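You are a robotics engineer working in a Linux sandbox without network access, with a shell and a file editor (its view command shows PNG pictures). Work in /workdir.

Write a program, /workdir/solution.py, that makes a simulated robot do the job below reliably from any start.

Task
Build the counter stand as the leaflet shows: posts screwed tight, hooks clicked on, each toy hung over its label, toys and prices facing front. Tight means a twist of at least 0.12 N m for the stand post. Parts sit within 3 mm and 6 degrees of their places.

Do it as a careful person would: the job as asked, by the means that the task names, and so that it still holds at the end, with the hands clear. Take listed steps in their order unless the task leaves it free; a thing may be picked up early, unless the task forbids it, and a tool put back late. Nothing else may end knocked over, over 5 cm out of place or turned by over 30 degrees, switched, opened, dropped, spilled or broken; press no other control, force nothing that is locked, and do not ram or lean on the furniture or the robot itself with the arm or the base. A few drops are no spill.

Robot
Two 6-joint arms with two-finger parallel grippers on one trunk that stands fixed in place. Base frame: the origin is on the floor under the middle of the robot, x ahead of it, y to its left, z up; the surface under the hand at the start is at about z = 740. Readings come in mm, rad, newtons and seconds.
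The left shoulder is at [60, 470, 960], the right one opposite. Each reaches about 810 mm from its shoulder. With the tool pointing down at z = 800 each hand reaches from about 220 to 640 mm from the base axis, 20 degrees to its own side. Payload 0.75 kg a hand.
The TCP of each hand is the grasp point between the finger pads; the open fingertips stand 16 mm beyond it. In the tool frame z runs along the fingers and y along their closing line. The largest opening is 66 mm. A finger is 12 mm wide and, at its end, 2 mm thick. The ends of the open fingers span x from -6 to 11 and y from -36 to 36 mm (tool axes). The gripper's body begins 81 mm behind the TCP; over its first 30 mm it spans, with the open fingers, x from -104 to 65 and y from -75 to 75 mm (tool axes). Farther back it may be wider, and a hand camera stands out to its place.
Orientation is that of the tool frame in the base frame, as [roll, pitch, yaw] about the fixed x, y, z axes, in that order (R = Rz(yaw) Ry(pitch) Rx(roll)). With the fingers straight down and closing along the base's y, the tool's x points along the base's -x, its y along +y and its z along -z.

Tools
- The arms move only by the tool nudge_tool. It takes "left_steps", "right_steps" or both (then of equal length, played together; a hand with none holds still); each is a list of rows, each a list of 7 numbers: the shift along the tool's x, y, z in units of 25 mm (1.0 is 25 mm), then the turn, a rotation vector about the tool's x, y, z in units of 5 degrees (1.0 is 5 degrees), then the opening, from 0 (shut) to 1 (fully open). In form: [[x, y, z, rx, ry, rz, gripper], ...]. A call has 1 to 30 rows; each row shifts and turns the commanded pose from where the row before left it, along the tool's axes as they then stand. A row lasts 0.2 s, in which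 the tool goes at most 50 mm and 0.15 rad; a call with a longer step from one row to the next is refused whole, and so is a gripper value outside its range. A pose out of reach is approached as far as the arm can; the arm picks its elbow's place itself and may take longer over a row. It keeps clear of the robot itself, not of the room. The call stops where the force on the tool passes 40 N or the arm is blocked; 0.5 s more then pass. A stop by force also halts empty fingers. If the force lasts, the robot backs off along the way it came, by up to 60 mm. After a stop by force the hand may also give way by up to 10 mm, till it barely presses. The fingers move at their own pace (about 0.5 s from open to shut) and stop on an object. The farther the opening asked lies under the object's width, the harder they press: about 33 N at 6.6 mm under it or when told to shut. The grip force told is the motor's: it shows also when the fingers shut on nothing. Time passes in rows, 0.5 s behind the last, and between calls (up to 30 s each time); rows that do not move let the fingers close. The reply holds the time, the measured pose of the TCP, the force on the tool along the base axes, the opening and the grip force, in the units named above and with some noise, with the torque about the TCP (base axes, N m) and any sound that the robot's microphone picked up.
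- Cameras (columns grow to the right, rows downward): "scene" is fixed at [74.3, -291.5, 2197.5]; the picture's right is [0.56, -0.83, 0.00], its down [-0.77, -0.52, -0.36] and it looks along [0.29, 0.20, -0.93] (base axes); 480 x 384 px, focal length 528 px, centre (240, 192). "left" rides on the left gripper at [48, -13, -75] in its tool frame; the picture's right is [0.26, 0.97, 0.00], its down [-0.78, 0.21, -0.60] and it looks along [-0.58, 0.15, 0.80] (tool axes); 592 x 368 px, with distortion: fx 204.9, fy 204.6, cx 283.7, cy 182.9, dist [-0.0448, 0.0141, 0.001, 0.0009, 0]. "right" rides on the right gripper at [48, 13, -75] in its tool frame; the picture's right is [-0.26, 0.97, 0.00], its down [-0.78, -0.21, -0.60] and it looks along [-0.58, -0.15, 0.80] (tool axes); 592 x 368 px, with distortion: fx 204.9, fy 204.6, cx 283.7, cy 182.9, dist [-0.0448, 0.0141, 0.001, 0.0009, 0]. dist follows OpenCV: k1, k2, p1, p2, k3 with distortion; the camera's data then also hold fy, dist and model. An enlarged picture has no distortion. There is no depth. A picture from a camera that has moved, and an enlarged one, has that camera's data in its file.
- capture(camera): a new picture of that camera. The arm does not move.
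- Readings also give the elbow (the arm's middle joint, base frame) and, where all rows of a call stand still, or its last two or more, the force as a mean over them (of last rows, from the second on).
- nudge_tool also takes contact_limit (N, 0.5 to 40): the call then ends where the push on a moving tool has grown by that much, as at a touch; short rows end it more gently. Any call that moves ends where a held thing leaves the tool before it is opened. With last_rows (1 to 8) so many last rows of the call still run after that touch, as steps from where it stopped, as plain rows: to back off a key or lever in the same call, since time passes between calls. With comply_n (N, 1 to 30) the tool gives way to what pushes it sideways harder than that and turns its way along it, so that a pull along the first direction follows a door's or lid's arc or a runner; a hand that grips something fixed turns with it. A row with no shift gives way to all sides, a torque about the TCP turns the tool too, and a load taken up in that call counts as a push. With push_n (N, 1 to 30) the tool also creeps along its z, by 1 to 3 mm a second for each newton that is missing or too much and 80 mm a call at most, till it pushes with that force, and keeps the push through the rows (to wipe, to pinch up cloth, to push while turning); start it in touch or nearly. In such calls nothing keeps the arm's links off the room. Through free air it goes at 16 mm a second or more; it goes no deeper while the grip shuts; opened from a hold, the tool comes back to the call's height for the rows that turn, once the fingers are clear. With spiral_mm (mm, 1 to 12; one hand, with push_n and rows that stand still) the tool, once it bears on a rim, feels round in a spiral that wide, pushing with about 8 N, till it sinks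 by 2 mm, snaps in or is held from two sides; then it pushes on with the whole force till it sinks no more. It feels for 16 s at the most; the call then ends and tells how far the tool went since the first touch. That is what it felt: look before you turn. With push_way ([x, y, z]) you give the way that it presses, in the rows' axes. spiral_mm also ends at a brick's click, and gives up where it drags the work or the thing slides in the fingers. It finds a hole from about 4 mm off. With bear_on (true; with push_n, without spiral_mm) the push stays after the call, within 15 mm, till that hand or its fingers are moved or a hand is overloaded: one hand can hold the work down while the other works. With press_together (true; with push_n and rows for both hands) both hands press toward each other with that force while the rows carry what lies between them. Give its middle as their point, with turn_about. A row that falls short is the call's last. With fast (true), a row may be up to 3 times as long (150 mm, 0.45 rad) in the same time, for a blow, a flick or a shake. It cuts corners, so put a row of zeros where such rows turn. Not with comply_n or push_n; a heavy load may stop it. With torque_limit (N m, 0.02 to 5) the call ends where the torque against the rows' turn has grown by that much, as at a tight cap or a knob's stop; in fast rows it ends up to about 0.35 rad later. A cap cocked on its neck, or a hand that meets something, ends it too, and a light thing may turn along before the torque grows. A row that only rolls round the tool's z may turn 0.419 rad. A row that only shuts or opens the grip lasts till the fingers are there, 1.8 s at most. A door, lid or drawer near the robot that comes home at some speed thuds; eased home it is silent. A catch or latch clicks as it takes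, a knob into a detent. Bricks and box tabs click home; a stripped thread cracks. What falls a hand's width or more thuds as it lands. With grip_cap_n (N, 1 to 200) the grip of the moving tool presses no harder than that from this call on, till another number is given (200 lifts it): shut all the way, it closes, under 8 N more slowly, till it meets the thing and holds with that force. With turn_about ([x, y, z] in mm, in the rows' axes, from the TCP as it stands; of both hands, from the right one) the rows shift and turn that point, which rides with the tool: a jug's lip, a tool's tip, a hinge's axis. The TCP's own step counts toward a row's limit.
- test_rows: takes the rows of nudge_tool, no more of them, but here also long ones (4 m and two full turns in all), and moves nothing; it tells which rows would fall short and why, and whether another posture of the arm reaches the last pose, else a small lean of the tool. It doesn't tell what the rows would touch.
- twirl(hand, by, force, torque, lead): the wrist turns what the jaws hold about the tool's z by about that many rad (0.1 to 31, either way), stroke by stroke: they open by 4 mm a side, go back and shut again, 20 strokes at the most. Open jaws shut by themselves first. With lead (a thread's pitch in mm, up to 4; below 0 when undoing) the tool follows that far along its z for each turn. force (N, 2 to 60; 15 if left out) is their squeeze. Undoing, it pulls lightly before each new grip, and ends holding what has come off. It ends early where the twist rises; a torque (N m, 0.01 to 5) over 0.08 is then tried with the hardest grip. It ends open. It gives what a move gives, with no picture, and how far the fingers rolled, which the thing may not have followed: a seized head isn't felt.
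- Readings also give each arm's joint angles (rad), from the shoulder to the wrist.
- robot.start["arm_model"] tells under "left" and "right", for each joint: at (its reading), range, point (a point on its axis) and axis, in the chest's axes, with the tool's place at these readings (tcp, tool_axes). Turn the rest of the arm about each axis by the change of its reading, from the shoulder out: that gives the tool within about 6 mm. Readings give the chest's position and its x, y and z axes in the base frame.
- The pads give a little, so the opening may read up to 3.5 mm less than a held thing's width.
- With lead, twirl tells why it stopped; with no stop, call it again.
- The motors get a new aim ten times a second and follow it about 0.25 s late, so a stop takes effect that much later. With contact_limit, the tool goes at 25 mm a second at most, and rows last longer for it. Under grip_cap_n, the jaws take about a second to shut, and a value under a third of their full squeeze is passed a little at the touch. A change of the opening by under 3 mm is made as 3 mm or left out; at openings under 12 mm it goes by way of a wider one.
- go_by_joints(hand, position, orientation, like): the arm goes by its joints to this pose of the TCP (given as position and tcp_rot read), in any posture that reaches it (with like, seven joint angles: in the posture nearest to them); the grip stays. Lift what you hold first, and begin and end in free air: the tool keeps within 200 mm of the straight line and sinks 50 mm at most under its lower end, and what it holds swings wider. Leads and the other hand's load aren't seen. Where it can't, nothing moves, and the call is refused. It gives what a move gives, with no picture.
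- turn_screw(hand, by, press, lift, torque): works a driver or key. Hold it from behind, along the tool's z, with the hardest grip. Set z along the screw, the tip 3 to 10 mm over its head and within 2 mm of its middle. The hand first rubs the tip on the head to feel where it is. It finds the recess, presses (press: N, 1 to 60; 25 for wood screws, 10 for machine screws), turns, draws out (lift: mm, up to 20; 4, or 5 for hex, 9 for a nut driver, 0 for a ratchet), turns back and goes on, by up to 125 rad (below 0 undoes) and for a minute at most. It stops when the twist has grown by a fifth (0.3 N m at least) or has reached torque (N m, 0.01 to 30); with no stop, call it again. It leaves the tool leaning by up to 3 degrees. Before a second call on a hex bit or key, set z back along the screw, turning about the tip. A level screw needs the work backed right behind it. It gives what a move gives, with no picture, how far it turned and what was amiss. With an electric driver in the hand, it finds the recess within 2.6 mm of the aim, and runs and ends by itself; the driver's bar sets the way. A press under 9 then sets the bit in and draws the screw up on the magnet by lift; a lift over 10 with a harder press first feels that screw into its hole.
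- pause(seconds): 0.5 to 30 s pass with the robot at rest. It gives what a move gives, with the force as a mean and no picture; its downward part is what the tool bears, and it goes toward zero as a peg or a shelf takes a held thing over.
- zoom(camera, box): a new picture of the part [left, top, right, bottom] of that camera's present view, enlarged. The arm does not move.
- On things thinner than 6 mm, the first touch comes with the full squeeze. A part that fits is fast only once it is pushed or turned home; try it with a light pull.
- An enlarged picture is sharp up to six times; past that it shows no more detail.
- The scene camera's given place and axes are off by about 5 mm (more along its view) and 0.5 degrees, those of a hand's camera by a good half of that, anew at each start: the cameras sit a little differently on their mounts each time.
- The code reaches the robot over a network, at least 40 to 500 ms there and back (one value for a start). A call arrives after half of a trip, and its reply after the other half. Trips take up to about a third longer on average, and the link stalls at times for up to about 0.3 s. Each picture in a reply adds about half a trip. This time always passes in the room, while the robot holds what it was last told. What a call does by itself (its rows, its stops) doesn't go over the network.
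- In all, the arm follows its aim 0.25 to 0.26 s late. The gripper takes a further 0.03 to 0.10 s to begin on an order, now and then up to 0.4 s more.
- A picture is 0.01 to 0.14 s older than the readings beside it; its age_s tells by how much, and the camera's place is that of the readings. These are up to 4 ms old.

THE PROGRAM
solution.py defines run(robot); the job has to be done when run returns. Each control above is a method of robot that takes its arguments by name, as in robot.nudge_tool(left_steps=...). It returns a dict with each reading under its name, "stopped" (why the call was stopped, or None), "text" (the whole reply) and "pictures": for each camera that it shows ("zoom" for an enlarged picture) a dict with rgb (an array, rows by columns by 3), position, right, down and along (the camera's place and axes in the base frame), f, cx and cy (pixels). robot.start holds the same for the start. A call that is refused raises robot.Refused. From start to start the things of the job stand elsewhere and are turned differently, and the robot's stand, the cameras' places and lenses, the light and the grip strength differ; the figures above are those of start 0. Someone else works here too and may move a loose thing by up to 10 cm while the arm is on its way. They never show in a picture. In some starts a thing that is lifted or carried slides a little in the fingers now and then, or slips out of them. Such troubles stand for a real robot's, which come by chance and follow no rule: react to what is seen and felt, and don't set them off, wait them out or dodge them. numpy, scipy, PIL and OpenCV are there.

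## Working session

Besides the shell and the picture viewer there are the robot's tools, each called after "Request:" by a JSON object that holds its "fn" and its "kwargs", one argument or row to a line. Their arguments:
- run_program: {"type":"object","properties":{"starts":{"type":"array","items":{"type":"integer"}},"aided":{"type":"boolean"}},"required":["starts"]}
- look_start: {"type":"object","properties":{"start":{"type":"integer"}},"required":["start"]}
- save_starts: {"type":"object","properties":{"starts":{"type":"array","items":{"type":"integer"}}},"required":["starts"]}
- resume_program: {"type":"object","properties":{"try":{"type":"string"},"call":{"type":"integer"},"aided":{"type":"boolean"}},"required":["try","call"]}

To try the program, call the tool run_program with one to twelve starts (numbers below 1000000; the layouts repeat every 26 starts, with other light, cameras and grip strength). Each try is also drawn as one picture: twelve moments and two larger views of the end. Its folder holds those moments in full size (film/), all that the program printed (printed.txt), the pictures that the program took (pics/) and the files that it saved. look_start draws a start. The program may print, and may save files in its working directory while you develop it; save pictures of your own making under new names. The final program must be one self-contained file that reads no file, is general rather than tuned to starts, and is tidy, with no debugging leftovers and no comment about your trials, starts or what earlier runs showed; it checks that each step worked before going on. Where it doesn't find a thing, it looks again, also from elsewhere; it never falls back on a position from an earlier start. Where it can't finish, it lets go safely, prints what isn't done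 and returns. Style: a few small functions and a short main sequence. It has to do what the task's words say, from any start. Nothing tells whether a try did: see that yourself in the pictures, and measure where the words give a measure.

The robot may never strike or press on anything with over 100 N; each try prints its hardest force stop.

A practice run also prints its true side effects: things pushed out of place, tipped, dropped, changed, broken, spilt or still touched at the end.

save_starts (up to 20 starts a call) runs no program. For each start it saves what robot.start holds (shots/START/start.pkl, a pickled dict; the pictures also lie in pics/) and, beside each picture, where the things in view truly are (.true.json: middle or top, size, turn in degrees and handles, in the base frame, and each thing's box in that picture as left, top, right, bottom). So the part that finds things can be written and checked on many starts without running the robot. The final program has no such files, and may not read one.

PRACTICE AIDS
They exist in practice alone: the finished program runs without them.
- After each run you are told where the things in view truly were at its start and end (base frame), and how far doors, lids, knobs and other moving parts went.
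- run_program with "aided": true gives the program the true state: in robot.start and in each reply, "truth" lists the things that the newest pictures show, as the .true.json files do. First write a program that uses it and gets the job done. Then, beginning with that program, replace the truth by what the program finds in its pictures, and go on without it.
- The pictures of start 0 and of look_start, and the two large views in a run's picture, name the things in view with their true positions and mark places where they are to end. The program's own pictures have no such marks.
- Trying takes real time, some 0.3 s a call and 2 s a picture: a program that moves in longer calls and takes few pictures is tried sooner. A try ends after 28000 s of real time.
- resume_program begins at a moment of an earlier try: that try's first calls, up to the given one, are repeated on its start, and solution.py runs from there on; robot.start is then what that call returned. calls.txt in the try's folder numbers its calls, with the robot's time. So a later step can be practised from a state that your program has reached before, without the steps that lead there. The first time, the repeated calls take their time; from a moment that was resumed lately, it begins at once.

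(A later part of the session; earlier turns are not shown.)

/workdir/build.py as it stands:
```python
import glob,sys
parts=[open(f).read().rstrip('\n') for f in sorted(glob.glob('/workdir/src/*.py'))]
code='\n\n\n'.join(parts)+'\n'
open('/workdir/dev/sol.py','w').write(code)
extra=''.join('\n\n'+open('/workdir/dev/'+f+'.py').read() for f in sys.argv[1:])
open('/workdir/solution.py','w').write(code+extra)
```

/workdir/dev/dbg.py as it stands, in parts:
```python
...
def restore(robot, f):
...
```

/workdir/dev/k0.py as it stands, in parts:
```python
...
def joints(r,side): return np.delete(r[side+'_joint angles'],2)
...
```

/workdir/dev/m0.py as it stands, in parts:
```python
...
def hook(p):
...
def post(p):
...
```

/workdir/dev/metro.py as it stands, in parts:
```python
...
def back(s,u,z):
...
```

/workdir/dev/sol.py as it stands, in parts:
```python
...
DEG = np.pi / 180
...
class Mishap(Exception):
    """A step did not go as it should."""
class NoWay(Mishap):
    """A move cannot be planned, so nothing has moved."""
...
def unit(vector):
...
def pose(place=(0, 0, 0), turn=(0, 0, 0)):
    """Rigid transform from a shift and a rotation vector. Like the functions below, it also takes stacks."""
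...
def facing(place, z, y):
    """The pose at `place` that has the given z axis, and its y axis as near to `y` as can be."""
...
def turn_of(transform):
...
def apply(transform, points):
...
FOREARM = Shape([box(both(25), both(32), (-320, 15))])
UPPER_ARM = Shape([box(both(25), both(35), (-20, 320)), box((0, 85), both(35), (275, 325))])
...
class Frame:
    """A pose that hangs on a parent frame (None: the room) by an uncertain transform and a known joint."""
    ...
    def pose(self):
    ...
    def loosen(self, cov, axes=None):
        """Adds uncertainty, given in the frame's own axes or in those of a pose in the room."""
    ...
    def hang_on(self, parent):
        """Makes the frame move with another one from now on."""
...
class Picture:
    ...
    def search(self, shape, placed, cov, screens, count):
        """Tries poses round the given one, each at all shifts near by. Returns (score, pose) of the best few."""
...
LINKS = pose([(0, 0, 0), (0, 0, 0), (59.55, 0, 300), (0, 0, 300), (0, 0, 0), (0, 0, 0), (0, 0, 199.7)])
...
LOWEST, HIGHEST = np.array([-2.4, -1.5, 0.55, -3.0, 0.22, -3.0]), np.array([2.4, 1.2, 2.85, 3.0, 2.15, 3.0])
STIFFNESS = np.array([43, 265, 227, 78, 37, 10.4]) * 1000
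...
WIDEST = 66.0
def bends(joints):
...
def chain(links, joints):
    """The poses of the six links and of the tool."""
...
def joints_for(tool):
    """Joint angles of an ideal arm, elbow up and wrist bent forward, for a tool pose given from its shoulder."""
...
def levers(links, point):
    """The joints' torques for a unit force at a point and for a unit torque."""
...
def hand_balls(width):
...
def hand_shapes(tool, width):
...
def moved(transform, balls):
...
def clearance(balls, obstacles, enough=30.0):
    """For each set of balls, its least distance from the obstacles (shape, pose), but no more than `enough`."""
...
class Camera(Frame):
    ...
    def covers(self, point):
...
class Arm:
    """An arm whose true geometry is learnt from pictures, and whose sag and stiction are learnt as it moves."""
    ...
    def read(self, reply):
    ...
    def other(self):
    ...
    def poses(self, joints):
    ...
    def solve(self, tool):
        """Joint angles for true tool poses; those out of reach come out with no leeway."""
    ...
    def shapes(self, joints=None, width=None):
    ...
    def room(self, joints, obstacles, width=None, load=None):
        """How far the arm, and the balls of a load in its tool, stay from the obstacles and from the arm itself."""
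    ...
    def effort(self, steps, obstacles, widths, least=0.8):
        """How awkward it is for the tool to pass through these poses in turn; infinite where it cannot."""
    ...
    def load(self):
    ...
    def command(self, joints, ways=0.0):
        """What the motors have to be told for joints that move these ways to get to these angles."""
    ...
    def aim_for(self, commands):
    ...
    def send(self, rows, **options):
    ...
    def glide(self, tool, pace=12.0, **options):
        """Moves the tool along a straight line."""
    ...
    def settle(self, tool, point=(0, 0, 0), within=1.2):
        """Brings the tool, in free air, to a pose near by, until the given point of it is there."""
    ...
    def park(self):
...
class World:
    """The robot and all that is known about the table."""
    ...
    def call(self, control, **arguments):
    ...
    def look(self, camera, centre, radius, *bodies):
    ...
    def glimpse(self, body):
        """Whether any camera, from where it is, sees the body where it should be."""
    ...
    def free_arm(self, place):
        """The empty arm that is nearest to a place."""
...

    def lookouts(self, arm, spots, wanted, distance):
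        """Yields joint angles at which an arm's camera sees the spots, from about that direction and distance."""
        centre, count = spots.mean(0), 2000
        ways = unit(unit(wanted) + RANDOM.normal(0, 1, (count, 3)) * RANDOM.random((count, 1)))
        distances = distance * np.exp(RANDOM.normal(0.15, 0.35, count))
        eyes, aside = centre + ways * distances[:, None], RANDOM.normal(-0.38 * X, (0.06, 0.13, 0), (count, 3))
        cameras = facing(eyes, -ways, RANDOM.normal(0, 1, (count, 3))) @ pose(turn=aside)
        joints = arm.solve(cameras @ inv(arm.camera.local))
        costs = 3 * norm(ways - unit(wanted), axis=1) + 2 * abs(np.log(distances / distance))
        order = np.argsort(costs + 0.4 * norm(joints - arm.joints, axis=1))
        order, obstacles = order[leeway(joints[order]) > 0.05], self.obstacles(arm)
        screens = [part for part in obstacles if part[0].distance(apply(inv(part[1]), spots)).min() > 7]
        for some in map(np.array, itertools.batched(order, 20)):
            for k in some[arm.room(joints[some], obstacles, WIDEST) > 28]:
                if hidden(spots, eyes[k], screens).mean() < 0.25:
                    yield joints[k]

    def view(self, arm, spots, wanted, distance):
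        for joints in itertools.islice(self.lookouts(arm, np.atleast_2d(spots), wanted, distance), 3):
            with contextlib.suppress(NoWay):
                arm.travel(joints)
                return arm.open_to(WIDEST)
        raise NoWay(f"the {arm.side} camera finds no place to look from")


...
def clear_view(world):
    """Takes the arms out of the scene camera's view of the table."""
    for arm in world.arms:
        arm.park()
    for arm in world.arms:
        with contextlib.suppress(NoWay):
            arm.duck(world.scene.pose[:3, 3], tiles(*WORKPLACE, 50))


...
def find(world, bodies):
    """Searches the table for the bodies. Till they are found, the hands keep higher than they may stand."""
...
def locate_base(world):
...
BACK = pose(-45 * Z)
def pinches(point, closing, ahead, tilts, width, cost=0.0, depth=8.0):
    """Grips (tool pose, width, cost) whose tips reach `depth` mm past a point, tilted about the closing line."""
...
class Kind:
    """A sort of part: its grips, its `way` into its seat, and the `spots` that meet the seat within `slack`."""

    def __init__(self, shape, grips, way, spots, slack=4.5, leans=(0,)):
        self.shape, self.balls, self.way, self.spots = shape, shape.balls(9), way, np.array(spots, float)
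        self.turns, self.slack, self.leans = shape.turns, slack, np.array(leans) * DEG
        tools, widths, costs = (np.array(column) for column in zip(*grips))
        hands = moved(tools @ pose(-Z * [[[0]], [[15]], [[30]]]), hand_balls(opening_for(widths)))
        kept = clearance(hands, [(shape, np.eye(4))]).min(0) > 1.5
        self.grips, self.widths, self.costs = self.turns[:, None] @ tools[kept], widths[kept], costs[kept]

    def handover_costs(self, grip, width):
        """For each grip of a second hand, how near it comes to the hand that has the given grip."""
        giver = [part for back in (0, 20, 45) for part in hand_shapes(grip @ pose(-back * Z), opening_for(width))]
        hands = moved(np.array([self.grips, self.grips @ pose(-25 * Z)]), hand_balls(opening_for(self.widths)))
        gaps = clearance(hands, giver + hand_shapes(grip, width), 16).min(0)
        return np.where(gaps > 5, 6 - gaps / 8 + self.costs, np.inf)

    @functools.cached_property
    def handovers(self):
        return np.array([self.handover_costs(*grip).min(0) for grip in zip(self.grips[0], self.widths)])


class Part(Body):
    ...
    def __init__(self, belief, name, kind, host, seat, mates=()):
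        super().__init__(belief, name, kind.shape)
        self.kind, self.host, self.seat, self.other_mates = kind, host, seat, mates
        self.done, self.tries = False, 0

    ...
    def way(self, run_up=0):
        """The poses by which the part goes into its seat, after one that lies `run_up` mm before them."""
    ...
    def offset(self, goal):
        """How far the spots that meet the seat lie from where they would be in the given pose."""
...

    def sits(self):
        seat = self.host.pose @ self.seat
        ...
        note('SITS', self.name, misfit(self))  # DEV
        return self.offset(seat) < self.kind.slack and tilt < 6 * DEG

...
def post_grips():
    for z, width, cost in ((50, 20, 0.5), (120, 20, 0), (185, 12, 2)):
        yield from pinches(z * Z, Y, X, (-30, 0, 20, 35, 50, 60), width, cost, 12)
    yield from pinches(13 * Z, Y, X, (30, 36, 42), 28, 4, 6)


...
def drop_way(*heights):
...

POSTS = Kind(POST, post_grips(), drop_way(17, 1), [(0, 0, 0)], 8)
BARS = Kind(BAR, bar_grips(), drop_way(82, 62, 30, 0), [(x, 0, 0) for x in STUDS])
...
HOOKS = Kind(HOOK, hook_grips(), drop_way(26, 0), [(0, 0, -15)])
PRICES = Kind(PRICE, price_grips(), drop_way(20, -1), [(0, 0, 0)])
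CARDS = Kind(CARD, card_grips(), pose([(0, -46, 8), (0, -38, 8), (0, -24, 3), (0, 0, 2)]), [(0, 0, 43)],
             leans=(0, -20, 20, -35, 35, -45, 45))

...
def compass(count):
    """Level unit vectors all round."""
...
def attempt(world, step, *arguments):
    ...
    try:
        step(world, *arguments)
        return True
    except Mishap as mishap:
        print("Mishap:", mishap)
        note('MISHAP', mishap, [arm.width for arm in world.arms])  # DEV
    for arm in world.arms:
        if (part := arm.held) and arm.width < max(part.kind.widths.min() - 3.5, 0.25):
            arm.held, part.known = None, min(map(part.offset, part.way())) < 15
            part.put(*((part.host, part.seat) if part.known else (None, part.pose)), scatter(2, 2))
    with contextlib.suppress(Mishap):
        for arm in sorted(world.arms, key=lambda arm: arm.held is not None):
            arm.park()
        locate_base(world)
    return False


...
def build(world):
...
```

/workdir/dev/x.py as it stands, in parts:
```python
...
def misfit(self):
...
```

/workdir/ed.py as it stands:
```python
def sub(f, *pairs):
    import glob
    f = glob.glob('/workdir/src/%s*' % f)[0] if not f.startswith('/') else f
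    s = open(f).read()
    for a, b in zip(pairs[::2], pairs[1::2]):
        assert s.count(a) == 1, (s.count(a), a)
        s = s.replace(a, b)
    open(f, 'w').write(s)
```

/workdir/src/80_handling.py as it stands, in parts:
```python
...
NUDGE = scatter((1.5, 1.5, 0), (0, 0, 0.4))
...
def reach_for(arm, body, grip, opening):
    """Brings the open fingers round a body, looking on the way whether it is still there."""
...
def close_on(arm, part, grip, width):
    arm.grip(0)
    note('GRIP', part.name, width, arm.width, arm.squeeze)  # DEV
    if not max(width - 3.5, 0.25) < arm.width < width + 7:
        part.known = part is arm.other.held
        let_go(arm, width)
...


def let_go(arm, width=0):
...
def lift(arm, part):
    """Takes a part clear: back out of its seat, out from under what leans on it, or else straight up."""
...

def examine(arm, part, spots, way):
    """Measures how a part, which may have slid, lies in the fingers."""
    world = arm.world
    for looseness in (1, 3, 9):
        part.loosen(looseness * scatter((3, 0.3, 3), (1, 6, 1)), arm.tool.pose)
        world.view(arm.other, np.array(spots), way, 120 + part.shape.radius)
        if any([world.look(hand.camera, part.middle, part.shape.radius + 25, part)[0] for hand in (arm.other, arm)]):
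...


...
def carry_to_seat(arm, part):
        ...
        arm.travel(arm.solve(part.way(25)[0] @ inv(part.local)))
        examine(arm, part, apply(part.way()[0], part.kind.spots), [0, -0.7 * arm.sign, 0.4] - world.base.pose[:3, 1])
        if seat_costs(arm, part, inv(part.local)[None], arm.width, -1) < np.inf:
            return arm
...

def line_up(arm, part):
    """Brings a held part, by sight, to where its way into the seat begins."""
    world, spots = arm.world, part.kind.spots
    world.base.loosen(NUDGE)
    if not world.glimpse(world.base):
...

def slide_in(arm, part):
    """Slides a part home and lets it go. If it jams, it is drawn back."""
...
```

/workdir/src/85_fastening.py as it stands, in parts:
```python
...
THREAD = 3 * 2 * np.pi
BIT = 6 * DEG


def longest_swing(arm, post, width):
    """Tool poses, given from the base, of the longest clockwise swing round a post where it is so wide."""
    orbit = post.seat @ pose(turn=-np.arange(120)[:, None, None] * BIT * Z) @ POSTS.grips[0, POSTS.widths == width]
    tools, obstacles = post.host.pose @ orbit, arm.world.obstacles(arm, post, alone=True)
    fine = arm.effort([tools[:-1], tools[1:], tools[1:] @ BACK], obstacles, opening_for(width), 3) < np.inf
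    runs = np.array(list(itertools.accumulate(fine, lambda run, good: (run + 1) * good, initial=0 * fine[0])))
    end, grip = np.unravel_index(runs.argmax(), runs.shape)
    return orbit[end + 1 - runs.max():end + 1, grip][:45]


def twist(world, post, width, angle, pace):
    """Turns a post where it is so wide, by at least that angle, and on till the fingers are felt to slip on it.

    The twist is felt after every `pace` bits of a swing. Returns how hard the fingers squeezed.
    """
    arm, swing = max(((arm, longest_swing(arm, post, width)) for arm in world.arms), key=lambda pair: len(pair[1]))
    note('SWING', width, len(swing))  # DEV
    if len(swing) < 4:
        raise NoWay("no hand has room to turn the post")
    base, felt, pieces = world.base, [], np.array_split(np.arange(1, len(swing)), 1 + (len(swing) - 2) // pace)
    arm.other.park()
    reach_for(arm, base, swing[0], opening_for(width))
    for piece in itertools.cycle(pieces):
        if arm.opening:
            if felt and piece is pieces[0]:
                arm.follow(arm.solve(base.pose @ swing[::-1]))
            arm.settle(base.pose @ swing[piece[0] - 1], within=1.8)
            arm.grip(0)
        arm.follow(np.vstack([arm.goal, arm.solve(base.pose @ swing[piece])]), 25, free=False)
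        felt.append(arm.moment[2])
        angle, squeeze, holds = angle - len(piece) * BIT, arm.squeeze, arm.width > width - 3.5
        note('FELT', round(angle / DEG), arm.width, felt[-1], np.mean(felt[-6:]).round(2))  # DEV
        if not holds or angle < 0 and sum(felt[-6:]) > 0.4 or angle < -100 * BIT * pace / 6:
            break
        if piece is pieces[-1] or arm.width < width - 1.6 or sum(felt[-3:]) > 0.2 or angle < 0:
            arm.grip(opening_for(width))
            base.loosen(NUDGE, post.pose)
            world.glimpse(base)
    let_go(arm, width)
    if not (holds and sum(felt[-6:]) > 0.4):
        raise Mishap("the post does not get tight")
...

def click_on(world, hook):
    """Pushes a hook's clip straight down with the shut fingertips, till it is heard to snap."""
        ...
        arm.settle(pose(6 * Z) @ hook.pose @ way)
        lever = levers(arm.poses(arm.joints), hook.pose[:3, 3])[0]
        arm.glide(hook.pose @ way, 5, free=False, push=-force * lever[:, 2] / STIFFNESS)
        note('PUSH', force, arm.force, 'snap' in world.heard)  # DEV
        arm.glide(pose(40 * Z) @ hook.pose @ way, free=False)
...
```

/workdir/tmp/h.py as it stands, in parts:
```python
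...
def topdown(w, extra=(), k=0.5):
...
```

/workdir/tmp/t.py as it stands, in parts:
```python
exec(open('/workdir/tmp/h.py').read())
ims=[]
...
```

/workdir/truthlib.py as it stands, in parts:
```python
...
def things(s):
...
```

Request:
{"fn": "run_program", "kwargs": {
  "starts": [1],
  "aided": true
}}

```text
start 1: the program ran to its end; ended at 142 s after 274 calls; force stops 0; side effects: none; picture: runs/038_start1/film.png
truly, at the start (base frame, mm): stand base middle [542.0, 37.0, 752.0], turned -80.0 degrees; hook bar middle [412.0, 102.0, 765.0], turned -91.0 degrees; yellow toy card middle [520.0, 385.0, 755.0], turned -119.0 degrees; blue toy card middle [464.0, 498.0, 758.0], turned 43.0 degrees; green toy card middle [575.0, 271.0, 751.0], turned -83.0 degrees; pink toy card middle [326.0, 353.0, 751.0], turned 88.0 degrees; price ticket holder middle [627.0, -431.0, 753.0], turned -99.0 degrees; price ticket holder middle [507.0, -310.0, 753.0], turned 109.0 degrees; price ticket holder middle [432.0, -379.0, 753.0], turned 175.0 degrees; price ticket holder middle [414.0, -224.0, 753.0], turned -153.0 degrees; header sign middle [355.0, -18.0, 770.0], turned -90.0 degrees; stand post middle [686.0, 418.0, 864.0], turned -84.0 degrees; stand post middle [694.0, 342.0, 864.0], turned -84.0 degrees; display hook middle [606.0, -216.0, 782.0], turned -90.0 degrees; display hook middle [606.0, -262.0, 782.0], turned -90.0 degrees; display hook middle [606.0, -308.0, 782.0], turned -90.0 degrees
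truly, at the end (base frame, mm): stand base middle [542.0, 37.0, 752.0], turned -80.0 degrees; hook bar middle [412.0, 102.0, 765.0], turned -91.0 degrees; yellow toy card middle [520.0, 385.0, 755.0], turned -119.0 degrees; blue toy card middle [464.0, 498.0, 758.0], turned 43.0 degrees; green toy card middle [575.0, 271.0, 751.0], turned -83.0 degrees; pink toy card middle [326.0, 353.0, 751.0], turned 88.0 degrees; price ticket holder middle [627.0, -431.0, 753.0], turned -99.0 degrees; price ticket holder middle [507.0, -310.0, 753.0], turned 109.0 degrees; price ticket holder middle [432.0, -379.0, 753.0], turned 175.0 degrees; price ticket holder middle [414.0, -224.0, 753.0], turned -153.0 degrees; header sign middle [355.0, -18.0, 770.0], turned -90.0 degrees; stand post middle [686.0, 418.0, 864.0], turned -84.0 degrees; stand post middle [694.0, 342.0, 864.0], turned -84.0 degrees; display hook middle [606.0, -216.0, 782.0], turned -90.0 degrees; display hook middle [606.0, -262.0, 782.0], turned -90.0 degrees; display hook middle [606.0, -308.0, 782.0], turned -90.0 degrees
every row is in reach
right hand would fall short: row 1, 2, 3, 4, 5, 6, 7, 8, 9, 10, 11, 12, 13, 14, 15, 16, 17, 18, 19, 20, 21, 22, 23, 24, 25, 26, 27, 28, 29 (row 1: joint 6 at its end (1 is at the shoulder); short by 169.0 mm and 0.96 rad; another posture of the arm reaches the last pose)
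every row is in reach
```

```bash
cd /workdir && cat > tmp/t8.py <<'EOF'
exec(open('/workdir/tmp/h.py').read())
import re
out=pickle.load(open('/workdir/runs/038_start1/meet.pkl','rb'))
def links(T,s):
    S=pose((60,470*s,960)); return [S@l for l in chain(LINKS,joints_for(inv(S)@T))]
def segs(l):
    t=np.linspace(0,1,40)[:,None]
    f=lambda a,b:a+(b-a)*t
    return dict(fore=f(l[2][:3,3],l[3][:3,3]),hand=f(l[3][:3,3],apply(l[6],-80*Z)),fing=f(apply(l[6],-80*Z),l[6][:3,3]))
def dist(A,B): 
    a,b=segs(links(A,1)),segs(links(B,-1)); return np.array([norm(a[i][:,None]-b[j],axis=2).min() for i in a for j in b])
def mine(A,B):
    a,b=links(A,1),links(B,-1)
    sh=[(UPPER_ARM,a[1]),(FOREARM,a[3])]+hand_shapes(a[6],66)
    return clearance(np.vstack([moved(b[6],hand_balls(66)),moved(b[3],np.array([(0,0,z,40) for z in range(-300,0,50)]))]),sh,100.)
n=0;free=[]
for A,Aa,P,t in out:
    if 'other arm' in t:
        k=int(re.search(r'\(row (\d+)',t)[1])-1
        print(k,dist(A,P[k]).round(),mine(A,P[k]).round(),t[t.find('short by'):][:30])
    elif 'every row' in t: free.append(np.min([dist(A,p) for p in P],0))
print(len(free),np.sort(free,0)[:5].round())
EOF
python tmp/t8.py | tail -60; ./lg 033_start0 'move' 150 2425 2456
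```

```text
25 [225. 139. 118. 223. 115.  48. 241. 123.  49.] -11.0 short by 3.0 mm and 0.0 rad; n
22 [209. 175. 175. 180. 100.  94. 180.  96.  86.] -24.0 short by 7.0 mm and 0.0 rad; a
13 [204. 101.  72. 204. 101.  53. 274. 161.  89.] -10.0 short by 7.0 mm and 0.0 rad; n
20 [ 82.  67.  98.  82.  67.  73. 184.  90.  77.] -21.0 short by 3.0 mm and 0.0 rad; n
0 [174. 180. 272. 156. 156. 198. 160. 159. 178.] 32.0 short by 267.0 mm and 0.803 ra
28 [175. 159. 165. 175. 121. 109. 204. 121.  97.] -6.0 short by 7.0 mm and 0.0 rad; n
26 [126.  90.  92. 126.  72.  70. 184.  95.  84.] -25.0 short by 5.0 mm and 0.0 rad; n
20 [165. 118. 116. 165. 116. 114. 225. 143. 126.] -4.0 short by 6.0 mm and 0.0 rad; n
23 [225. 135.  94. 224. 106.  27. 230. 113.  40.] -15.0 short by 4.0 mm and 0.0 rad; n
13 [155. 133. 139. 155. 133. 135. 240. 161. 145.] -12.0 short by 3.0 mm and 0.0 rad; n
18 [145. 121. 127. 145. 119. 120. 214. 144. 138.] 0.0 short by 5.0 mm and 0.0 rad; n
25 [194. 193. 214. 137.  96.  99. 135.  41.  32.] -21.0 short by 8.0 mm and 0.0 rad; a
26 [119. 119. 173. 108.  74.  76. 128.  63.  45.] -28.0 short by 5.0 mm and 0.0 rad; a
27 [192. 111. 103. 186.  73.   3. 200.  81.  11.] -31.0 short by 3.0 mm and 0.0 rad; n
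28 [263. 155.  99. 208.  91.  15. 202.  90.  27.] -7.0 short by 3.0 mm and 0.0 rad; a
27 [266. 244. 245. 165. 126. 127. 119.  51.  52.] -12.0 short by 6.0 mm and 0.0 rad; n
22 [236. 136.  99. 233. 122.  62. 246. 135.  75.] -3.0 short by 8.0 mm and 0.0 rad; n
14 [218. 125. 100. 218. 120.  65. 264. 148.  79.] -4.0 short by 5.0 mm and 0.0 rad; n
23 [251. 141.  82. 162.  56.  36. 133.  55.  42.] -20.0 short by 5.0 mm and 0.0 rad; n
25 [283. 176. 118. 166.  76.  69.  91.  53.  60.] -22.0 short by 8.0 mm and 0.0 rad; n
23 [144. 144. 183. 134.  96.  96. 151.  87.  64.] -21.0 short by 4.0 mm and 0.0 rad; n
25 [174. 174. 222. 106.  90. 111. 104.  57.  58.] -17.0 short by 5.0 mm and 0.0 rad; n
14 [240. 130.  75. 239. 123.  46. 261. 145.  75.] 2.0 short by 7.0 mm and 0.0 rad; n
23 [144. 129. 141. 144. 103. 103. 178. 106. 103.] -18.0 short by 3.0 mm and 0.0 rad; n
27 [234. 137. 104. 215.  95.  16. 216.  97.  23.] -8.0 short by 8.0 mm and 0.0 rad; n
23 [227. 132. 104. 225. 115.  50. 244. 127.  57.] -8.0 short by 6.0 mm and 0.0 rad; n
16 [106.  88. 107. 106.  88. 100. 208. 129. 119.] -12.0 short by 8.0 mm and 0.0 rad; n
26 [172. 167. 183. 142.  77.  77. 143.  54.  26.] -33.0 short by 4.0 mm and 0.0 rad; n
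186 [[130.  75.  73. 127.  44.   9. 106.   9.   0.]
 [132.  91.  88. 132.  55.  11. 108.  12.   2.]
 [145. 109.  95. 133.  56.  12. 115.  13.   2.]
 [146. 115.  95. 135.  57.  15. 117.  19.   2.]
 [151. 120.  97. 136.  57.  18. 120.  21.   3.]]
2429 move l 2 2.4s tcp [335.1 4.2 924.4] miss [0.3 1 -1.1] dq [0.8 1.7 0.2 -1.1 3.3 6.9] F [-0.1 0.2 0] w 24.1
2431 move l 4 2.2s tcp [351.2 1.4 904.6] miss [-0.9 1.1 -0.3] dq [-0.4 -1.4 1.3 -5.6 4.6 3.6] F [-1 3.1 -1.1] w 24.1
2433 move l 3 1.9s tcp [363.4 -1.7 891.9] miss [0.2 -0.4 0.3] dq [-0.4 1.4 -3.7 -0.7 3.3 0.9] F [-0.5 0.2 -0.5] w 24.1
2436 move r 6 2.2s tcp [394 -64.6 889.2] miss [0.4 0.1 0.8] dq [0.3 -2.2 -1.5 -3.9 -2.6 12.4] F [0.9 1.6 0] w 24.1
2438 move r 4 8.6s tcp [38.8 -246.6 1123.8] miss [-1.3 3.1 3.5] dq [2.8 13.7 -22.6 2.1 10.3 1.4] F [0.4 -0.8 -0.9] w 24.1
2440 move l 3 7.4s tcp [493.6 203.4 995.5] miss [-1.2 2.5 -0.5] dq [2.9 -6.3 12.3 -5.1 1.3 -2.3] F [0 -0.4 0.3] w 10.1
2441 move r 3 5.8s tcp [363.6 148.3 979] miss [0.7 -0.1 0.5] dq [-2 -6.7 11.5 -3 -8.3 -8.8] F [0 1.9 -0.3] w 24.1
2448 move l 4 3.0s tcp [493 203.2 970.4] miss [-0.4 2.7 -0.6] dq [3.4 -4.3 10.8 -1.5 0.1 3.7] F [0.5 -2.2 -0.5] w 10.1
2449 move l 2 1.6s tcp [493.8 202.2 970.4] miss [0.3 1.7 -0.6] dq [2.2 -3.9 10 0.7 -4.6 -0.5] F [1.1 -2.3 -0.9] w 10.1
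2450 move l 2 1.6s tcp [493.7 201.9 971.6] miss [0.3 1.4 0.6] dq [1.9 -1.9 3 2 0.9 0.6] F [1 -1.4 0] w 10.1
2451 move l 2 1.6s tcp [494.8 200.6 970.6] miss [1.3 0.1 -0.4] dq [1.6 -1.7 2.5 -0.6 -8.2 -3.3] F [3.1 -4 -0.3] w 10.1
2455 move l 2 2.3s tcp [494 200.6 972.1] miss [0.4 0.3 1.3] dq [1.9 0.1 -6.7 -2.7 3.5 4.4] F [0.9 -1.7 0.1] w 10.1
```

```bash
cd /workdir && ./lg 033_start0 . 230 2456 2470 | head -40; ./lg 033_start17 'INSTALL|MISHAP|PICK|GRIP|CONFIRM' 150 784 821
```

```text
2456 TEXT ['left hand out of reach, approached as far as the arm can: row 2 (row 2: the arm would meet the other arm; short by 4.0 mm and 0.0 rad)', 'stops so far: 2, the hardest at 44 N']
2456 MISHAP the left arm fell short [10.1, 65.5]
2457 TEXT ['right hand out of reach, approached as far as the arm can: row 1 (row 1: the arm would meet the other arm; short by 10.0 mm and 0.017 rad)', 'stops so far: 2, the hardest at 44 N']
2457 CHECKPOINT 2457
2457 INSTALL price holder 12 1
2457 SEAT 1.6
2458 TEXT ['stops so far: 2, the hardest at 44 N']
2459 TEXT ['right hand out of reach, approached as far as the arm can: row 1 (row 1: the arm would meet the other arm; short by 9.0 mm and 0.017 rad)', 'stops so far: 2, the hardest at 44 N']
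2459 MISHAP the right arm fell short [10.1, 65.5]
2459 CHECKPOINT 2459
2459 INSTALL price holder 12 2
2459 SEAT 1.6
2460 TEXT ['right hand out of reach, approached as far as the arm can: row 1 (row 1: the arm would meet the other arm; short by 8.0 mm and 0.017 rad)', 'stops so far: 2, the hardest at 44 N']
2460 MISHAP the right arm fell short [10.1, 65.5]
2460 CHECKPOINT 2460
2460 INSTALL price holder 12 3
2460 SEAT 1.6
2461 TEXT ['right hand out of reach, approached as far as the arm can: row 1 (row 1: the arm would meet the other arm; short by 7.0 mm and 0.017 rad)', 'stops so far: 2, the hardest at 44 N']
2461 MISHAP the right arm fell short [10.1, 65.5]
2462 TEXT ['right hand out of reach, approached as far as the arm can: row 1 (row 1: the arm would meet the other arm; short by 8.0 mm and 0.017 rad)', 'stops so far: 2, the hardest at 44 N']
2462 MISHAP the right arm fell short [10.1, 65.5]
2462 CHECKPOINT 2462
2462 INSTALL price holder 12 4
2462 SEAT 1.6
2463 TEXT ['right hand out of reach, approached as far as the arm can: row 1 (row 1: the arm would meet the other arm; short by 8.0 mm and 0.017 rad)', 'stops so far: 2, the hardest at 44 N']
2463 MISHAP the right arm fell short [10.1, 65.5]
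2463 CHECKPOINT 2463
2463 INSTALL price holder 12 5
2463 SEAT 1.6
2464 TEXT ['right hand out of reach, approached as far as the arm can: row 1 (row 1: the arm would meet the other arm; short by 7.0 mm and 0.017 rad)', 'stops so far: 2, the hardest at 44 N']
2464 MISHAP the right arm fell short [10.1, 65.5]
2464 CHECKPOINT 2464
2464 INSTALL price holder 12 6
2464 SEAT 1.6
2465 TEXT ['right hand out of reach, approached as far as the arm can: row 1 (row 1: the arm would meet the other arm; short by 7.0 mm and 0.017 rad)', 'stops so far: 2, the hardest at 44 N']
2465 MISHAP the right arm fell short [10.1, 65.5]
2466 TEXT ['right hand out of reach, approached as far as the arm can: row 1 (row 1: the arm would meet the other arm; short by 8.0 mm and 0.017 rad)', 'stops so far: 2, the hardest at 44 N']
2466 MISHAP the right arm fell short [10.1, 65.5]
2466 CHECKPOINT 2466
2466 INSTALL price holder 13 0
784 INSTALL hook 6 0
784 PICK hook 1 0 0 147 13.3 6.0 4
792 MISHAP the hook is not where it was [0.0, 15.8]
794 INSTALL hook 6 1
814 CONFIRM hook True [596.29 -72.02 749.03]
814 PICK hook 0 0 0 0 inf 11.3 0
814 MISHAP no hand gets at the hook [0.0, 65.8]
816 INSTALL hook 6 2
816 PICK hook 0 0 0 0 inf 11.3 0
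816 MISHAP no hand gets at the hook [0.0, 65.8]
817 INSTALL hook 6 3
817 PICK hook 0 0 0 0 inf 11.3 0
817 MISHAP no hand gets at the hook [0.0, 65.8]
818 INSTALL hook 6 4
818 PICK hook 0 0 0 0 inf 11.3 0
818 MISHAP no hand gets at the hook [0.0, 65.8]
819 INSTALL hook 6 5
819 PICK hook 0 0 0 0 inf 11.3 0
819 MISHAP no hand gets at the hook [0.0, 65.8]
820 INSTALL hook 6 6
820 PICK hook 0 0 0 0 inf 11.3 0
820 MISHAP no hand gets at the hook [0.0, 65.8]
821 INSTALL toy card 8 0
821 PICK toy card 0 4 0 51 6.5 4.5 69
```

```bash
cd /workdir && cat > p_.py <<'EOF'
from ed import sub
sub('50','''    return np.minimum(joints - LOWEST, HIGHEST - joints).min(-1)
''','''    """How far, in rad, the joints are from their ends, and the wrist from coming over the shoulder."""
    lean, elbow = joints[..., 1], joints[..., 2]
    ahead = 0.2 * np.cos(lean) + np.sin(lean) + np.sin(lean + elbow) - 0.27
    return np.minimum(np.minimum(joints - LOWEST, HIGHEST - joints).min(-1), ahead)
''',
'''`push` is added to the motors' aims at its end."""''','''`push` is added to the motors' aims on the way."""''',
'''        commands[-4:] += push
        self.play(commands, **options)
        self.goal = joints[-1]
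''','''        commands[1:-1] += push
        self.play(commands)
        if abs(self.joints - joints[-1])[:3].max() > 0.15:
            self.halt(f"the {self.side} arm is not where it was sent")
        self.goal = joints[-1]
''',
'def follow(self, path, pace=40.0, push=0.0, free=True, **options):','def follow(self, path, pace=40.0, free=True, push=0.0):',
'def play(self, commands, **options):','def play(self, commands):',
'self.send(some.tolist(), **options)','self.send(some.tolist())',
'''    def send(self, rows, **options):
        reply = self.world.call("nudge_tool", **{self.side + "_steps": rows}, **options)
        if reply["stopped"]:
            self.aim, self.astray, self.goal = self.reading, True, self.joints
            raise Mishap(reply["stopped"])
        if "out of reach" in reply["text"]:
            self.aim, self.astray, self.goal = self.aim_for(self.command(self.joints)), True, self.joints
            raise Mishap(f"the {self.side} arm fell short")

    def grip(self, opening, **options):
        self.opening = float(np.clip(opening, 0, WIDEST))
        self.send([[0.0] * 6 + [self.opening / WIDEST]], **options)
''','''    def send(self, rows):
        reply = self.world.call("nudge_tool", **{self.side + "_steps": rows})
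        if reply["stopped"] or "out of reach" in reply["text"]:
            self.halt(reply["stopped"] or f"the {self.side} arm fell short")

    def halt(self, reason):
        self.aim, self.astray, self.goal = self.reading, True, self.joints
        raise Mishap(reason)

    def grip(self, opening):
        self.opening = float(np.clip(opening, 0, WIDEST))
        self.send([[0.0] * 6 + [self.opening / WIDEST]])
''',
'''    def glide(self, tool, pace=12.0, **options):''','''    def glide(self, tool, pace=12.0, free=True):''',
'''        self.follow(path, pace, **options)
''','''        self.follow(path, pace, free)

    def press(self, force, point, wiggle):
        """Pushes for a moment with a force (N) at a point, circling by so many mm round the line of the push."""
        links = self.poses(self.goal)
        circle = self.solve(pose(wiggle * apply(facing(0 * Z, force, (1, 2, 3)), compass(6))) @ links[6])
        self.follow(np.vstack([self.goal, circle, self.goal]), 2, False, levers(links, point)[0] @ force / STIFFNESS)
''',
'''            self.glide(tool)
            within *= 1.1
''','''            self.glide(tool)
            within *= 1.1
        if norm((self.tool.pose - tool)[:3, 3]) > 9:
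            raise Mishap(f"the {self.side} hand is held up")
''',
'''            self.give += gain * (self.goal - self.joints).clip(-0.02, 0.02)[:, None]
''','''            self.give += gain * (self.goal - self.joints).clip(-0.02, 0.02)[:, None]
''',
'''        if free:
            terms''','''        if free and norm(self.force) < 9:
            terms''',
'''        self.force = np.array(reply[self.side + "_wrist_force"])  # DEV''','''        self.force = np.array(reply[self.side + "_wrist_force"])''')
sub('10','''def scatter(''','''def compass(count):
    """Level unit vectors all round."""
    return apply(pose(turn=np.arange(count)[:, None] * 2 * np.pi / count * Z), X)


def scatter(''')
sub('80','''def compass(count):
    """Level unit vectors all round."""
    return apply(pose(turn=np.arange(count)[:, None] * 2 * np.pi / count * Z), X)


''','')
EOF
python p_.py; cat runs/03[3-7]_*/log.txt | grep " move " | python -c "
import sys,re,numpy as np
F=[];M=[]
for l in sys.stdin:
    F.append(np.linalg.norm([float(x) for x in re.search(r'F \[(.*?)\]',l)[1].split()])); M.append(np.linalg.norm([float(x) for x in re.search(r'miss \[(.*?)\]',l)[1].split()]))
print(len(F),np.percentile(F,[50,80,90,95,98,99]).round(1),np.percentile(M,[50,80,90,95,98,99]).round(1))"; grep -h "FELT\|SWING" runs/036_*/log.txt | cut -c1-70 | head -0; ls runs | tail -30 | tr '\n' ' '
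```

```text
3183 [ 2.1  4.4  6.2  7.8  9.9 11.9] [ 1.9  3.3  4.7  6.7  9.7 13.7]
030_start12 030_start2 030_start25 030_start3 030_start4 030_start6 030_start7 030_start8 031_start1 032_start1 033_start0 033_start1 033_start17 033_start5 034_start0 035_start0 036_start0 037_start13 037_start14 037_start15 037_start16 037_start18 037_start19 037_start20 037_start21 037_start23 037_start24 037_start25 037_start9 038_start1 
```

```bash
cd /workdir && cat > p_.py <<'EOF'
from ed import sub
import re
s=open('src/85_fastening.py').read()
a=s.index('def longest_swing'); b=s.index('def click_on')
s=s[:a]+'''def longest_swing(arm, post, width):
    """Tool poses, given from the base, of the longest clockwise swing round a post where it is so wide."""
    orbit = post.seat @ pose(turn=-np.arange(120)[:, None, None] * BIT * Z) @ POSTS.grips[0, POSTS.widths == width]
    tools, obstacles = post.host.pose @ orbit, arm.world.obstacles(arm, post, alone=True)
    fine = arm.effort([tools[:-1], tools[1:], tools[1:] @ BACK], obstacles, OPENINGS[width], 1.5) < np.inf
    runs = np.array(list(itertools.accumulate(fine, lambda run, good: (run + 1) * good, initial=0 * fine[0])))
    end, grip = np.unravel_index(runs.argmax(), runs.shape)
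    return orbit[end + 1 - runs.max():end + 1, grip][:36]


def reach_round(world, post, width):
    """Brings the hand that can swing the farthest round a post. Returns its arm and the swing."""
    arm, swing = max(((arm, longest_swing(arm, post, width)) for arm in world.arms), key=lambda pair: len(pair[1]))
    note('SWING', width, len(swing), arm.side, swing[0, 2, 3].round(), round(turn_of(post.pose)[2] / DEG))  # DEV
    if len(swing) < 3:
        raise NoWay("no hand has room to turn the post")
    arm.other.park()
    reach_for(arm, world.base, swing[0], OPENINGS[width])
    return arm, swing


def stroke(arm, post, swing, width):
    """Grips a post, turns it through a swing and goes back. Returns the width, twist and squeeze at the far end."""
    base = post.host
    arm.settle(base.pose @ swing[0], within=1.8)
    arm.grip(0)
    arm.follow(np.vstack([arm.goal, arm.solve(base.pose @ swing[1:])]), 25, free=False)
    felt = arm.width, arm.moment[2], arm.squeeze
    note('FELT', round(post.turned / DEG), *felt)  # DEV
    arm.grip(OPENINGS[width])
    base.loosen(4 * NUDGE, post.pose)
    arm.world.glimpse(base)
    arm.follow(np.vstack([arm.joints, arm.solve(base.pose @ swing[-2::-1])]), free=False)
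    return felt


def tighten(arm, post, swing, width):
    """Makes short strokes till the fingers are felt to slip on the post. Returns how hard they squeezed."""
    middle, felt = max(len(swing) // 2 - 2, 0), np.zeros((0, 3))
    arm.follow(np.vstack([arm.joints, arm.solve(post.host.pose @ swing[:middle + 1])]), free=False)
    for _ in range(20):
        felt = np.vstack([felt, stroke(arm, post, swing[middle:middle + 4], width)])
        felt = felt[felt[:, 0] > width - 1.8]
        if len(felt) >= 7 and felt[-5:, 1].mean() > 0.07:
            break
    arm.glide(arm.tool.pose @ BACK, free=False)
    if len(felt) < 7:
        raise Mishap("the fingers lose the post")
    return felt[:, 2].mean()


def screw_tight(world, post):
    """Screws a post down by its shaft. Weak fingers slip there too soon, so they finish at its wider foot."""
    arm, swing = reach_round(world, post, SHAFT)
    for _ in range(int((THREAD - post.turned) / BIT / (len(swing) - 1)) + 4):
        if post.turned < THREAD and stroke(arm, post, swing, SHAFT)[0] > 0.6 * SHAFT:
            post.turned += (len(swing) - 1) * BIT
    if tighten(arm, post, swing, SHAFT) < 24:
        try:
            arm, swing = reach_round(world, post, FOOT)
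            tighten(arm, post, swing, FOOT)
        except NoWay:
            print("No hand gets at the foot of a post, so it may not be quite tight.")
    if post.turned < THREAD or not looks_seated(world, post, 2.6):
        post.turned = min(post.turned, THREAD / 3)
        raise Mishap("the post is not down on the base")


'''+s[b:]
open('src/85_fastening.py','w').write(s)
sub('85','''BIT = 6 * DEG
''','''BIT = 6 * DEG
SHAFT, FOOT = 20, 28
OPENINGS = {SHAFT: 33, FOOT: 37}
''',
'''        lever = levers(arm.poses(arm.joints), hook.pose[:3, 3])[0]
        arm.glide(hook.pose @ way, 5, free=False, push=-force * lever[:, 2] / STIFFNESS)
''','''        arm.glide(pose(-2 * Z) @ hook.pose @ way, 5, free=False)
        arm.press(-force * Z, hook.pose[:3, 3], 0.7)
''')
sub('70','''    for z, width, cost in ((50, 20, 0.5), (120, 20, 0), (185, 12, 2)):
        yield from pinches(z * Z, Y, X, (-30, 0, 20, 35, 50, 60), width, cost, 12)
    yield from pinches(13 * Z, Y, X, (30, 36, 42), 28, 4, 6)
''','''    for z, width, cost in ((50, 20, 0), (120, 20, 1.5), (185, 12, 3)):
        for tilt in (-30, 0, 20, 35, 50, 60):
            yield from pinches(z * Z, Y, X, [tilt], width, cost, 8 + abs(tilt) / 15)
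    yield from pinches(13 * Z, Y, X, (30, 36, 39, 42), 28, 4, 6)
''',
'''    """A sort of part: its grips, its `way` into its seat, and the `spots` that meet the seat within `slack`."""

    def __init__(self, shape, grips, way, spots, slack=4.5, leans=(0,)):''','''    """A sort of part: its grips, its `way` into its seat, and the `spots` that meet the seat within `slack`.

    It may be pushed on with `force`, and has jammed if it then still lags by `jam` mm. In picking it up, the hand
    may lean by one of the angles `leans`.
    """

    def __init__(self, shape, grips, way, spots, slack=4.5, force=9.0, jam=9.0, leans=(0,)):''',
'self.turns, self.slack, self.leans = shape.turns, slack, np.array(leans) * DEG','self.turns, self.slack, self.force, self.jam, self.leans = shape.turns, slack, force, jam, np.array(leans) * DEG',
'self.done, self.tries = False, 0','self.done, self.tries, self.turned = False, 0, 0.0',
'def sits(self):','def sits(self, slack):','< self.kind.slack and tilt','< slack and tilt',
'drop_way(17, 1), [(0, 0, 0)], 8)','drop_way(17, 2), [(0, 0, 0)], slack=8, jam=7.5)',
'drop_way(20, -1), [(0, 0, 0)])','drop_way(20, -1), [(0, 0, 0)], force=6, jam=11.5)',
'             leans=(0, -20','             force=1.5, leans=(0, -20')
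sub('60','def lookouts(self, arm, spots, wanted, distance):','def lookouts(self, arm, spots, wanted, distance, kept_free):',
'arm.room(joints[some], obstacles, WIDEST)','arm.room(joints[some], [*obstacles, *kept_free], WIDEST)',
'def view(self, arm, spots, wanted, distance):','def view(self, arm, spots, wanted, distance, kept_free=()):',
'np.atleast_2d(spots), wanted, distance), 3)','np.atleast_2d(spots), wanted, distance, kept_free), 3)')
s=open('src/80_handling.py').read()
a=s.index('def slide_in')
s=s[:a]+'''def lag_at(arm, part, step):
    """Looks how far a held part lags behind a step of its way."""
    part.loosen(scatter((3, 0.3, 3), (1, 3, 1)), arm.tool.pose)
    arm.world.base.loosen(NUDGE / 4)
    for camera in (arm.other.camera, arm.camera):
        arm.world.look(camera, part.middle, part.shape.radius + 25, part, *part.mates)
    note('STEP', step, misfit(part), arm.force)  # DEV
    return part.offset(part.way()[step])


def slide_in(arm, part):
    """Whether a part slides home. Where it sticks, it is coaxed on by pushing and wiggling."""
    kind = part.kind
    for step, ahead in enumerate(unit(np.diff(part.way()[:, :3, 3], axis=0)), 1):
        arm.glide(part.way()[step] @ inv(part.local), 5, free=False)
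        forces = [kind.force, kind.force / 2]
        while (lag := lag_at(arm, part, step)) > kind.jam / 2 and forces:
            arm.press(forces.pop() * ahead, apply(part.pose, kind.spots.mean(0)), 2)
        if lag > kind.jam:
            return False
    return True


def set_in(arm, part):
    for _ in range(3):
        line_up(arm, part)
        if slide_in(arm, part):
            part.hang_on(part.host)
            return let_go(arm)
        lift(arm, part)
    raise Mishap(f"the {part.name} jams")


def looks_seated(world, part, slack):
    """Looks, from several sides if need be, whether a part sits in its seat. None if it does not show at all."""
    radius, verdict = part.shape.radius, None
    for way in (None, (0.5, -1, 0.5), (-0.5, -1, 0.7), (0, -1, 0.3)):
        part.loosen(scatter(2, 100 / radius), pose(part.middle))
        world.base.loosen(NUDGE)
        if way:
            arm = world.free_arm(part.middle)
            arm.other.park()
            world.view(arm, part.middle, world.base.pose[:3, :3] @ way, 140 + radius)
        seen = [world.look(arm.camera, part.middle, radius + 40, *part.mates, part)[-1] for arm in world.arms
                if arm.camera.covers(part.middle) and norm(arm.camera.pose[:3, 3] - part.middle) < 300 + radius]
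        if any(seen) and (verdict := part.sits(slack)):
            break
    return verdict


def check_seated(world, part):
    if not (verdict := looks_seated(world, part, part.kind.slack)):
        part.hang_on(None)
        part.known, part.done = verdict is not None, False
        raise Mishap(f"the {part.name} does not sit in its seat")
'''
open('src/80_handling.py','w').write(s)
sub('80','''    if not max(width - 3.5, 0.25) < arm.width < width + 7:''','''    if not 0.9 * width - 2 < arm.width < width + 7:''',
'''def examine(arm, part, spots, way):
    """Measures how a part, which may have slid, lies in the fingers."""
    world = arm.world
''','''def examine(arm, part, spots, way, tools=()):
    """Measures how a part lies in the fingers, from where the other hand is not in the way of some tool poses."""
    world, kept_free = arm.world, [shape for tool in tools for shape in arm.shapes(arm.solve(tool))]
''','120 + part.shape.radius)','120 + part.shape.radius, kept_free)',
'''        examine(arm, part, apply(part.way()[0], part.kind.spots), [0, -0.7 * arm.sign, 0.4] - world.base.pose[:3, 1])
''','''        tools, front = part.way() @ inv(part.local), [0, -0.7 * arm.sign, 0.4] - world.base.pose[:3, 1]
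        examine(arm, part, apply(part.way()[0], part.kind.spots), front, [tools[0], tools[-1], tools[-1] @ BACK])
''')
sub('90','''        line_up(arm, part)
        slide_in(arm, part)
    check_seated(world, part)
''','''        set_in(arm, part)
    if not part.turned:
        check_seated(world, part)
''',
'''        print("Mishap:", mishap)
''','''        print("Mishap:", mishap)
        dropped = "left the tool" in str(mishap)
''',
'and arm.width < max(part.kind.widths.min() - 3.5, 0.25):','and (dropped or arm.width < 0.9 * part.kind.widths.min() - 2):',
'''    with contextlib.suppress(Mishap):
        for arm in sorted(world.arms, key=lambda arm: arm.held is not None):
            arm.park()
        locate_base(world)
''','''    for arm in 2 * sorted(world.arms, key=lambda arm: arm.held is not None):
        with contextlib.suppress(Mishap):
            arm.park()
    with contextlib.suppress(Mishap):
        locate_base(world)
''',
'''    for arm in world.arms:
        arm.glide(pose(max(1100 - arm.tool.pose[2, 3], 20) * Z) @ arm.tool.pose, free=False)
''','''    for arm in world.arms:
        with contextlib.suppress(NoWay):
            arm.glide(pose(max(1100 - arm.tool.pose[2, 3], 20) * Z) @ arm.tool.pose, free=False)
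''')
EOF
python p_.py && python build.py dbg x && cat > tmp/dry.py <<'EOF'
# offline dry run with perfect execution: dry.py STATEFILE...
exec(open('/workdir/tmp/h.py').read())
import time
V=os.environ.get('V','MISHAP')
import re
class D: n=0; hand=0; tow=0; log=[]
def note(*a):
    if a[0]=='HANDOVER': D.log.append('H')
    if a[0]=='TOW': D.log.append('T')
    if a[0]=='ASIDE': D.log.append(' A:'+a[1][:4])
    if a[0]=='SWING': D.log.append('s%d'%a[2])
    if a[0]=='INSTALL': D.log.append(' '+a[1][:2])
    if re.search(V,str(a[0])): print('   ',D.n,*a,flush=True)
def checkpoint(*a): pass
def _follow(s,path,*a,**k):
    D.n+=1; s.joints=s.goal=np.array(path[-1])
    for link,bend in zip(s.links,bends(s.joints)): link.joint=bend
Arm.follow=_follow
def _grip(s,o):
    D.n+=1; s.opening=float(o); s.width=s.opening if o else sys._getframe(1).f_locals.get('width',0)*1.0
    s.moment=[0,0,.1]; s.squeeze=float(os.environ.get('SQ',22))
Arm.grip=_grip
def _look(s,c,ce,r,*b): D.n+=1; return [1]*len(b)
World.look=_look; World.glimpse=lambda s,b:_look(s,0,0,0,b); World.call=lambda *a,**k:None; World.snap=lambda *a:None; World.measure=lambda *a:1
def find(w,bodies):
    D.n+=25
    for b in bodies: b.known=True
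    return True
Frame.loosen=lambda *a:None
_print=print
def print(*a,**k):
    if a[0]!='Mishap:': _print(*a,**k)
if __name__=='__main__':
  for f in sys.argv[1:]:
    w=restore(None,f if '/' in f else '/workdir/tmp/seen/%s.pkl'%f); D.n=0; D.log=[]; t=time.time()
    for p in w.parts: p.turned=0
    a=topdown(w); b0=w.base.pose
    build(w)
    print(f,b0[:2,3].round(),round(turn_of(b0)[2]/DEG),'->',w.base.pose[:2,3].round(),round(turn_of(w.base.pose)[2]/DEG),D.n,'calls %.0fs'%(time.time()-t),''.join(D.log),'NOT DONE',[p.name for p in w.parts if not p.done],flush=True)
    cv2.imwrite('/workdir/tmp/dry_%s.png'%f.split('/')[-1],np.hstack([a,topdown(w)]))
EOF
mkdir -p tmp/seen; for s in 0 1 2 3 4 6 7 8 10 11 12 25; do cp runs/030_start$s/state_seen.pkl tmp/seen/$s.pkl; done; cp runs/029_start22/state_seen.pkl tmp/seen/22.pkl; cp runs/029_start35/state_seen.pkl tmp/seen/9.pkl; for s in 0 1 5 17; do cp runs/033_start$s/state_seen.pkl tmp/seen/$s.pkl; done; for s in 13 15 16 19 21 23 24; do cp runs/037_start$s/state_seen.pkl tmp/seen/$s.pkl; done; cat truthlib.py; python -c "
from truthlib import things
for t in things(14): print(t)"; python tmp/dry.py 1
```

```text
import json
def things(s):
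    th={}
    for c in ['scene','left','right']:
        for t in json.load(open(f'/workdir/shots/{s}/pics/000_{c}.true.json'))['things']:
            th[(t['name'],tuple(t['centre']))]=t
    return [th[k] for k in sorted(th)]
{'name': 'blue toy card', 'centre': [424.0, 554.0, 751.0], 'size': [72.0, 22.0, 112.0], 'yaw': 161.0, 'tilt': 90, 'foot_top_z': [740.0, 762.0]}
{'name': 'display hook', 'centre': [535.0, -334.0, 782.0], 'size': [24.0, 88.0, 48.0], 'yaw': -90.0, 'tilt': 3, 'foot_top_z': [756.0, 808.0], 'box': [239, 172, 262, 202]}
{'name': 'display hook', 'centre': [535.0, -288.0, 782.0], 'size': [24.0, 88.0, 48.0], 'yaw': -90.0, 'tilt': 3, 'foot_top_z': [756.0, 808.0], 'box': [258, 167, 279, 198]}
{'name': 'display hook', 'centre': [535.0, -242.0, 782.0], 'size': [24.0, 88.0, 48.0], 'yaw': -90.0, 'tilt': 3, 'foot_top_z': [756.0, 808.0], 'box': [278, 162, 297, 194]}
{'name': 'green toy card', 'centre': [261.0, 461.0, 755.0], 'size': [72.0, 22.0, 112.0], 'yaw': -165.0, 'tilt': 92, 'foot_top_z': [737.0, 773.0]}
{'name': 'header sign', 'centre': [256.0, 104.0, 770.0], 'size': [364.0, 20.0, 60.0], 'yaw': -94.0, 'tilt': 0, 'foot_top_z': [740.0, 800.0], 'box': [335, -10, 384, 9]}
{'name': 'hook bar', 'centre': [347.0, 41.0, 765.0], 'size': [364.0, 24.0, 50.0], 'yaw': 84.0, 'tilt': 0, 'foot_top_z': [740.0, 790.0], 'box': [307, 16, 558, 80]}
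{'name': 'pink toy card', 'centre': [349.0, 543.0, 766.0], 'size': [72.0, 22.0, 112.0], 'yaw': 127.0, 'tilt': 90, 'foot_top_z': [730.0, 803.0]}
{'name': 'price ticket holder', 'centre': [355.0, -407.0, 753.0], 'size': [52.0, 11.0, 26.0], 'yaw': 81.0, 'tilt': 0, 'foot_top_z': [740.0, 766.0], 'box': [176, 117, 204, 130]}
{'name': 'price ticket holder', 'centre': [392.0, -380.0, 753.0], 'size': [52.0, 11.0, 26.0], 'yaw': 88.0, 'tilt': 0, 'foot_top_z': [740.0, 766.0], 'box': [196, 128, 223, 143]}
{'name': 'price ticket holder', 'centre': [437.0, -246.0, 753.0], 'size': [52.0, 11.0, 26.0], 'yaw': -16.0, 'tilt': 0, 'foot_top_z': [740.0, 766.0], 'box': [269, 125, 276, 151]}
{'name': 'price ticket holder', 'centre': [452.0, -328.0, 753.0], 'size': [52.0, 11.0, 26.0], 'yaw': -111.0, 'tilt': 0, 'foot_top_z': [740.0, 766.0], 'box': [229, 148, 254, 159]}
{'name': 'stand base', 'centre': [498.0, 40.0, 752.0], 'size': [384.0, 136.0, 25.0], 'yaw': -86.0, 'tilt': 0, 'foot_top_z': [740.0, 765.0], 'box': [313, 59, 519, 177]}
{'name': 'stand post', 'centre': [454.0, 369.0, 864.0], 'size': [28.0, 28.0, 220.0], 'yaw': -79.0, 'tilt': 0, 'foot_top_z': [754.0, 974.0]}
{'name': 'stand post', 'centre': [468.0, 294.0, 864.0], 'size': [28.0, 28.0, 220.0], 'yaw': -79.0, 'tilt': 0, 'foot_top_z': [754.0, 974.0], 'box': [543, 70, 597, 95]}
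{'name': 'yellow toy card', 'centre': [601.0, 518.0, 751.0], 'size': [72.0, 22.0, 112.0], 'yaw': 113.0, 'tilt': 90, 'foot_top_z': [740.0, 762.0]}Traceback (most recent call last):
  File "/workdir/tmp/dry.py", line 38, in <module>
    build(w)
    ~~~~~^^^
  File "<string>", line 1958, in build
  File "<string>", line 1950, in assemble
  File "<string>", line 1929, in attempt
  File "<string>", line 1919, in install
  File "<string>", line 1749, in screw_tight
  File "<string>", line 1703, in reach_round
IndexError: index 0 is out of bounds for axis 0 with size 0
```

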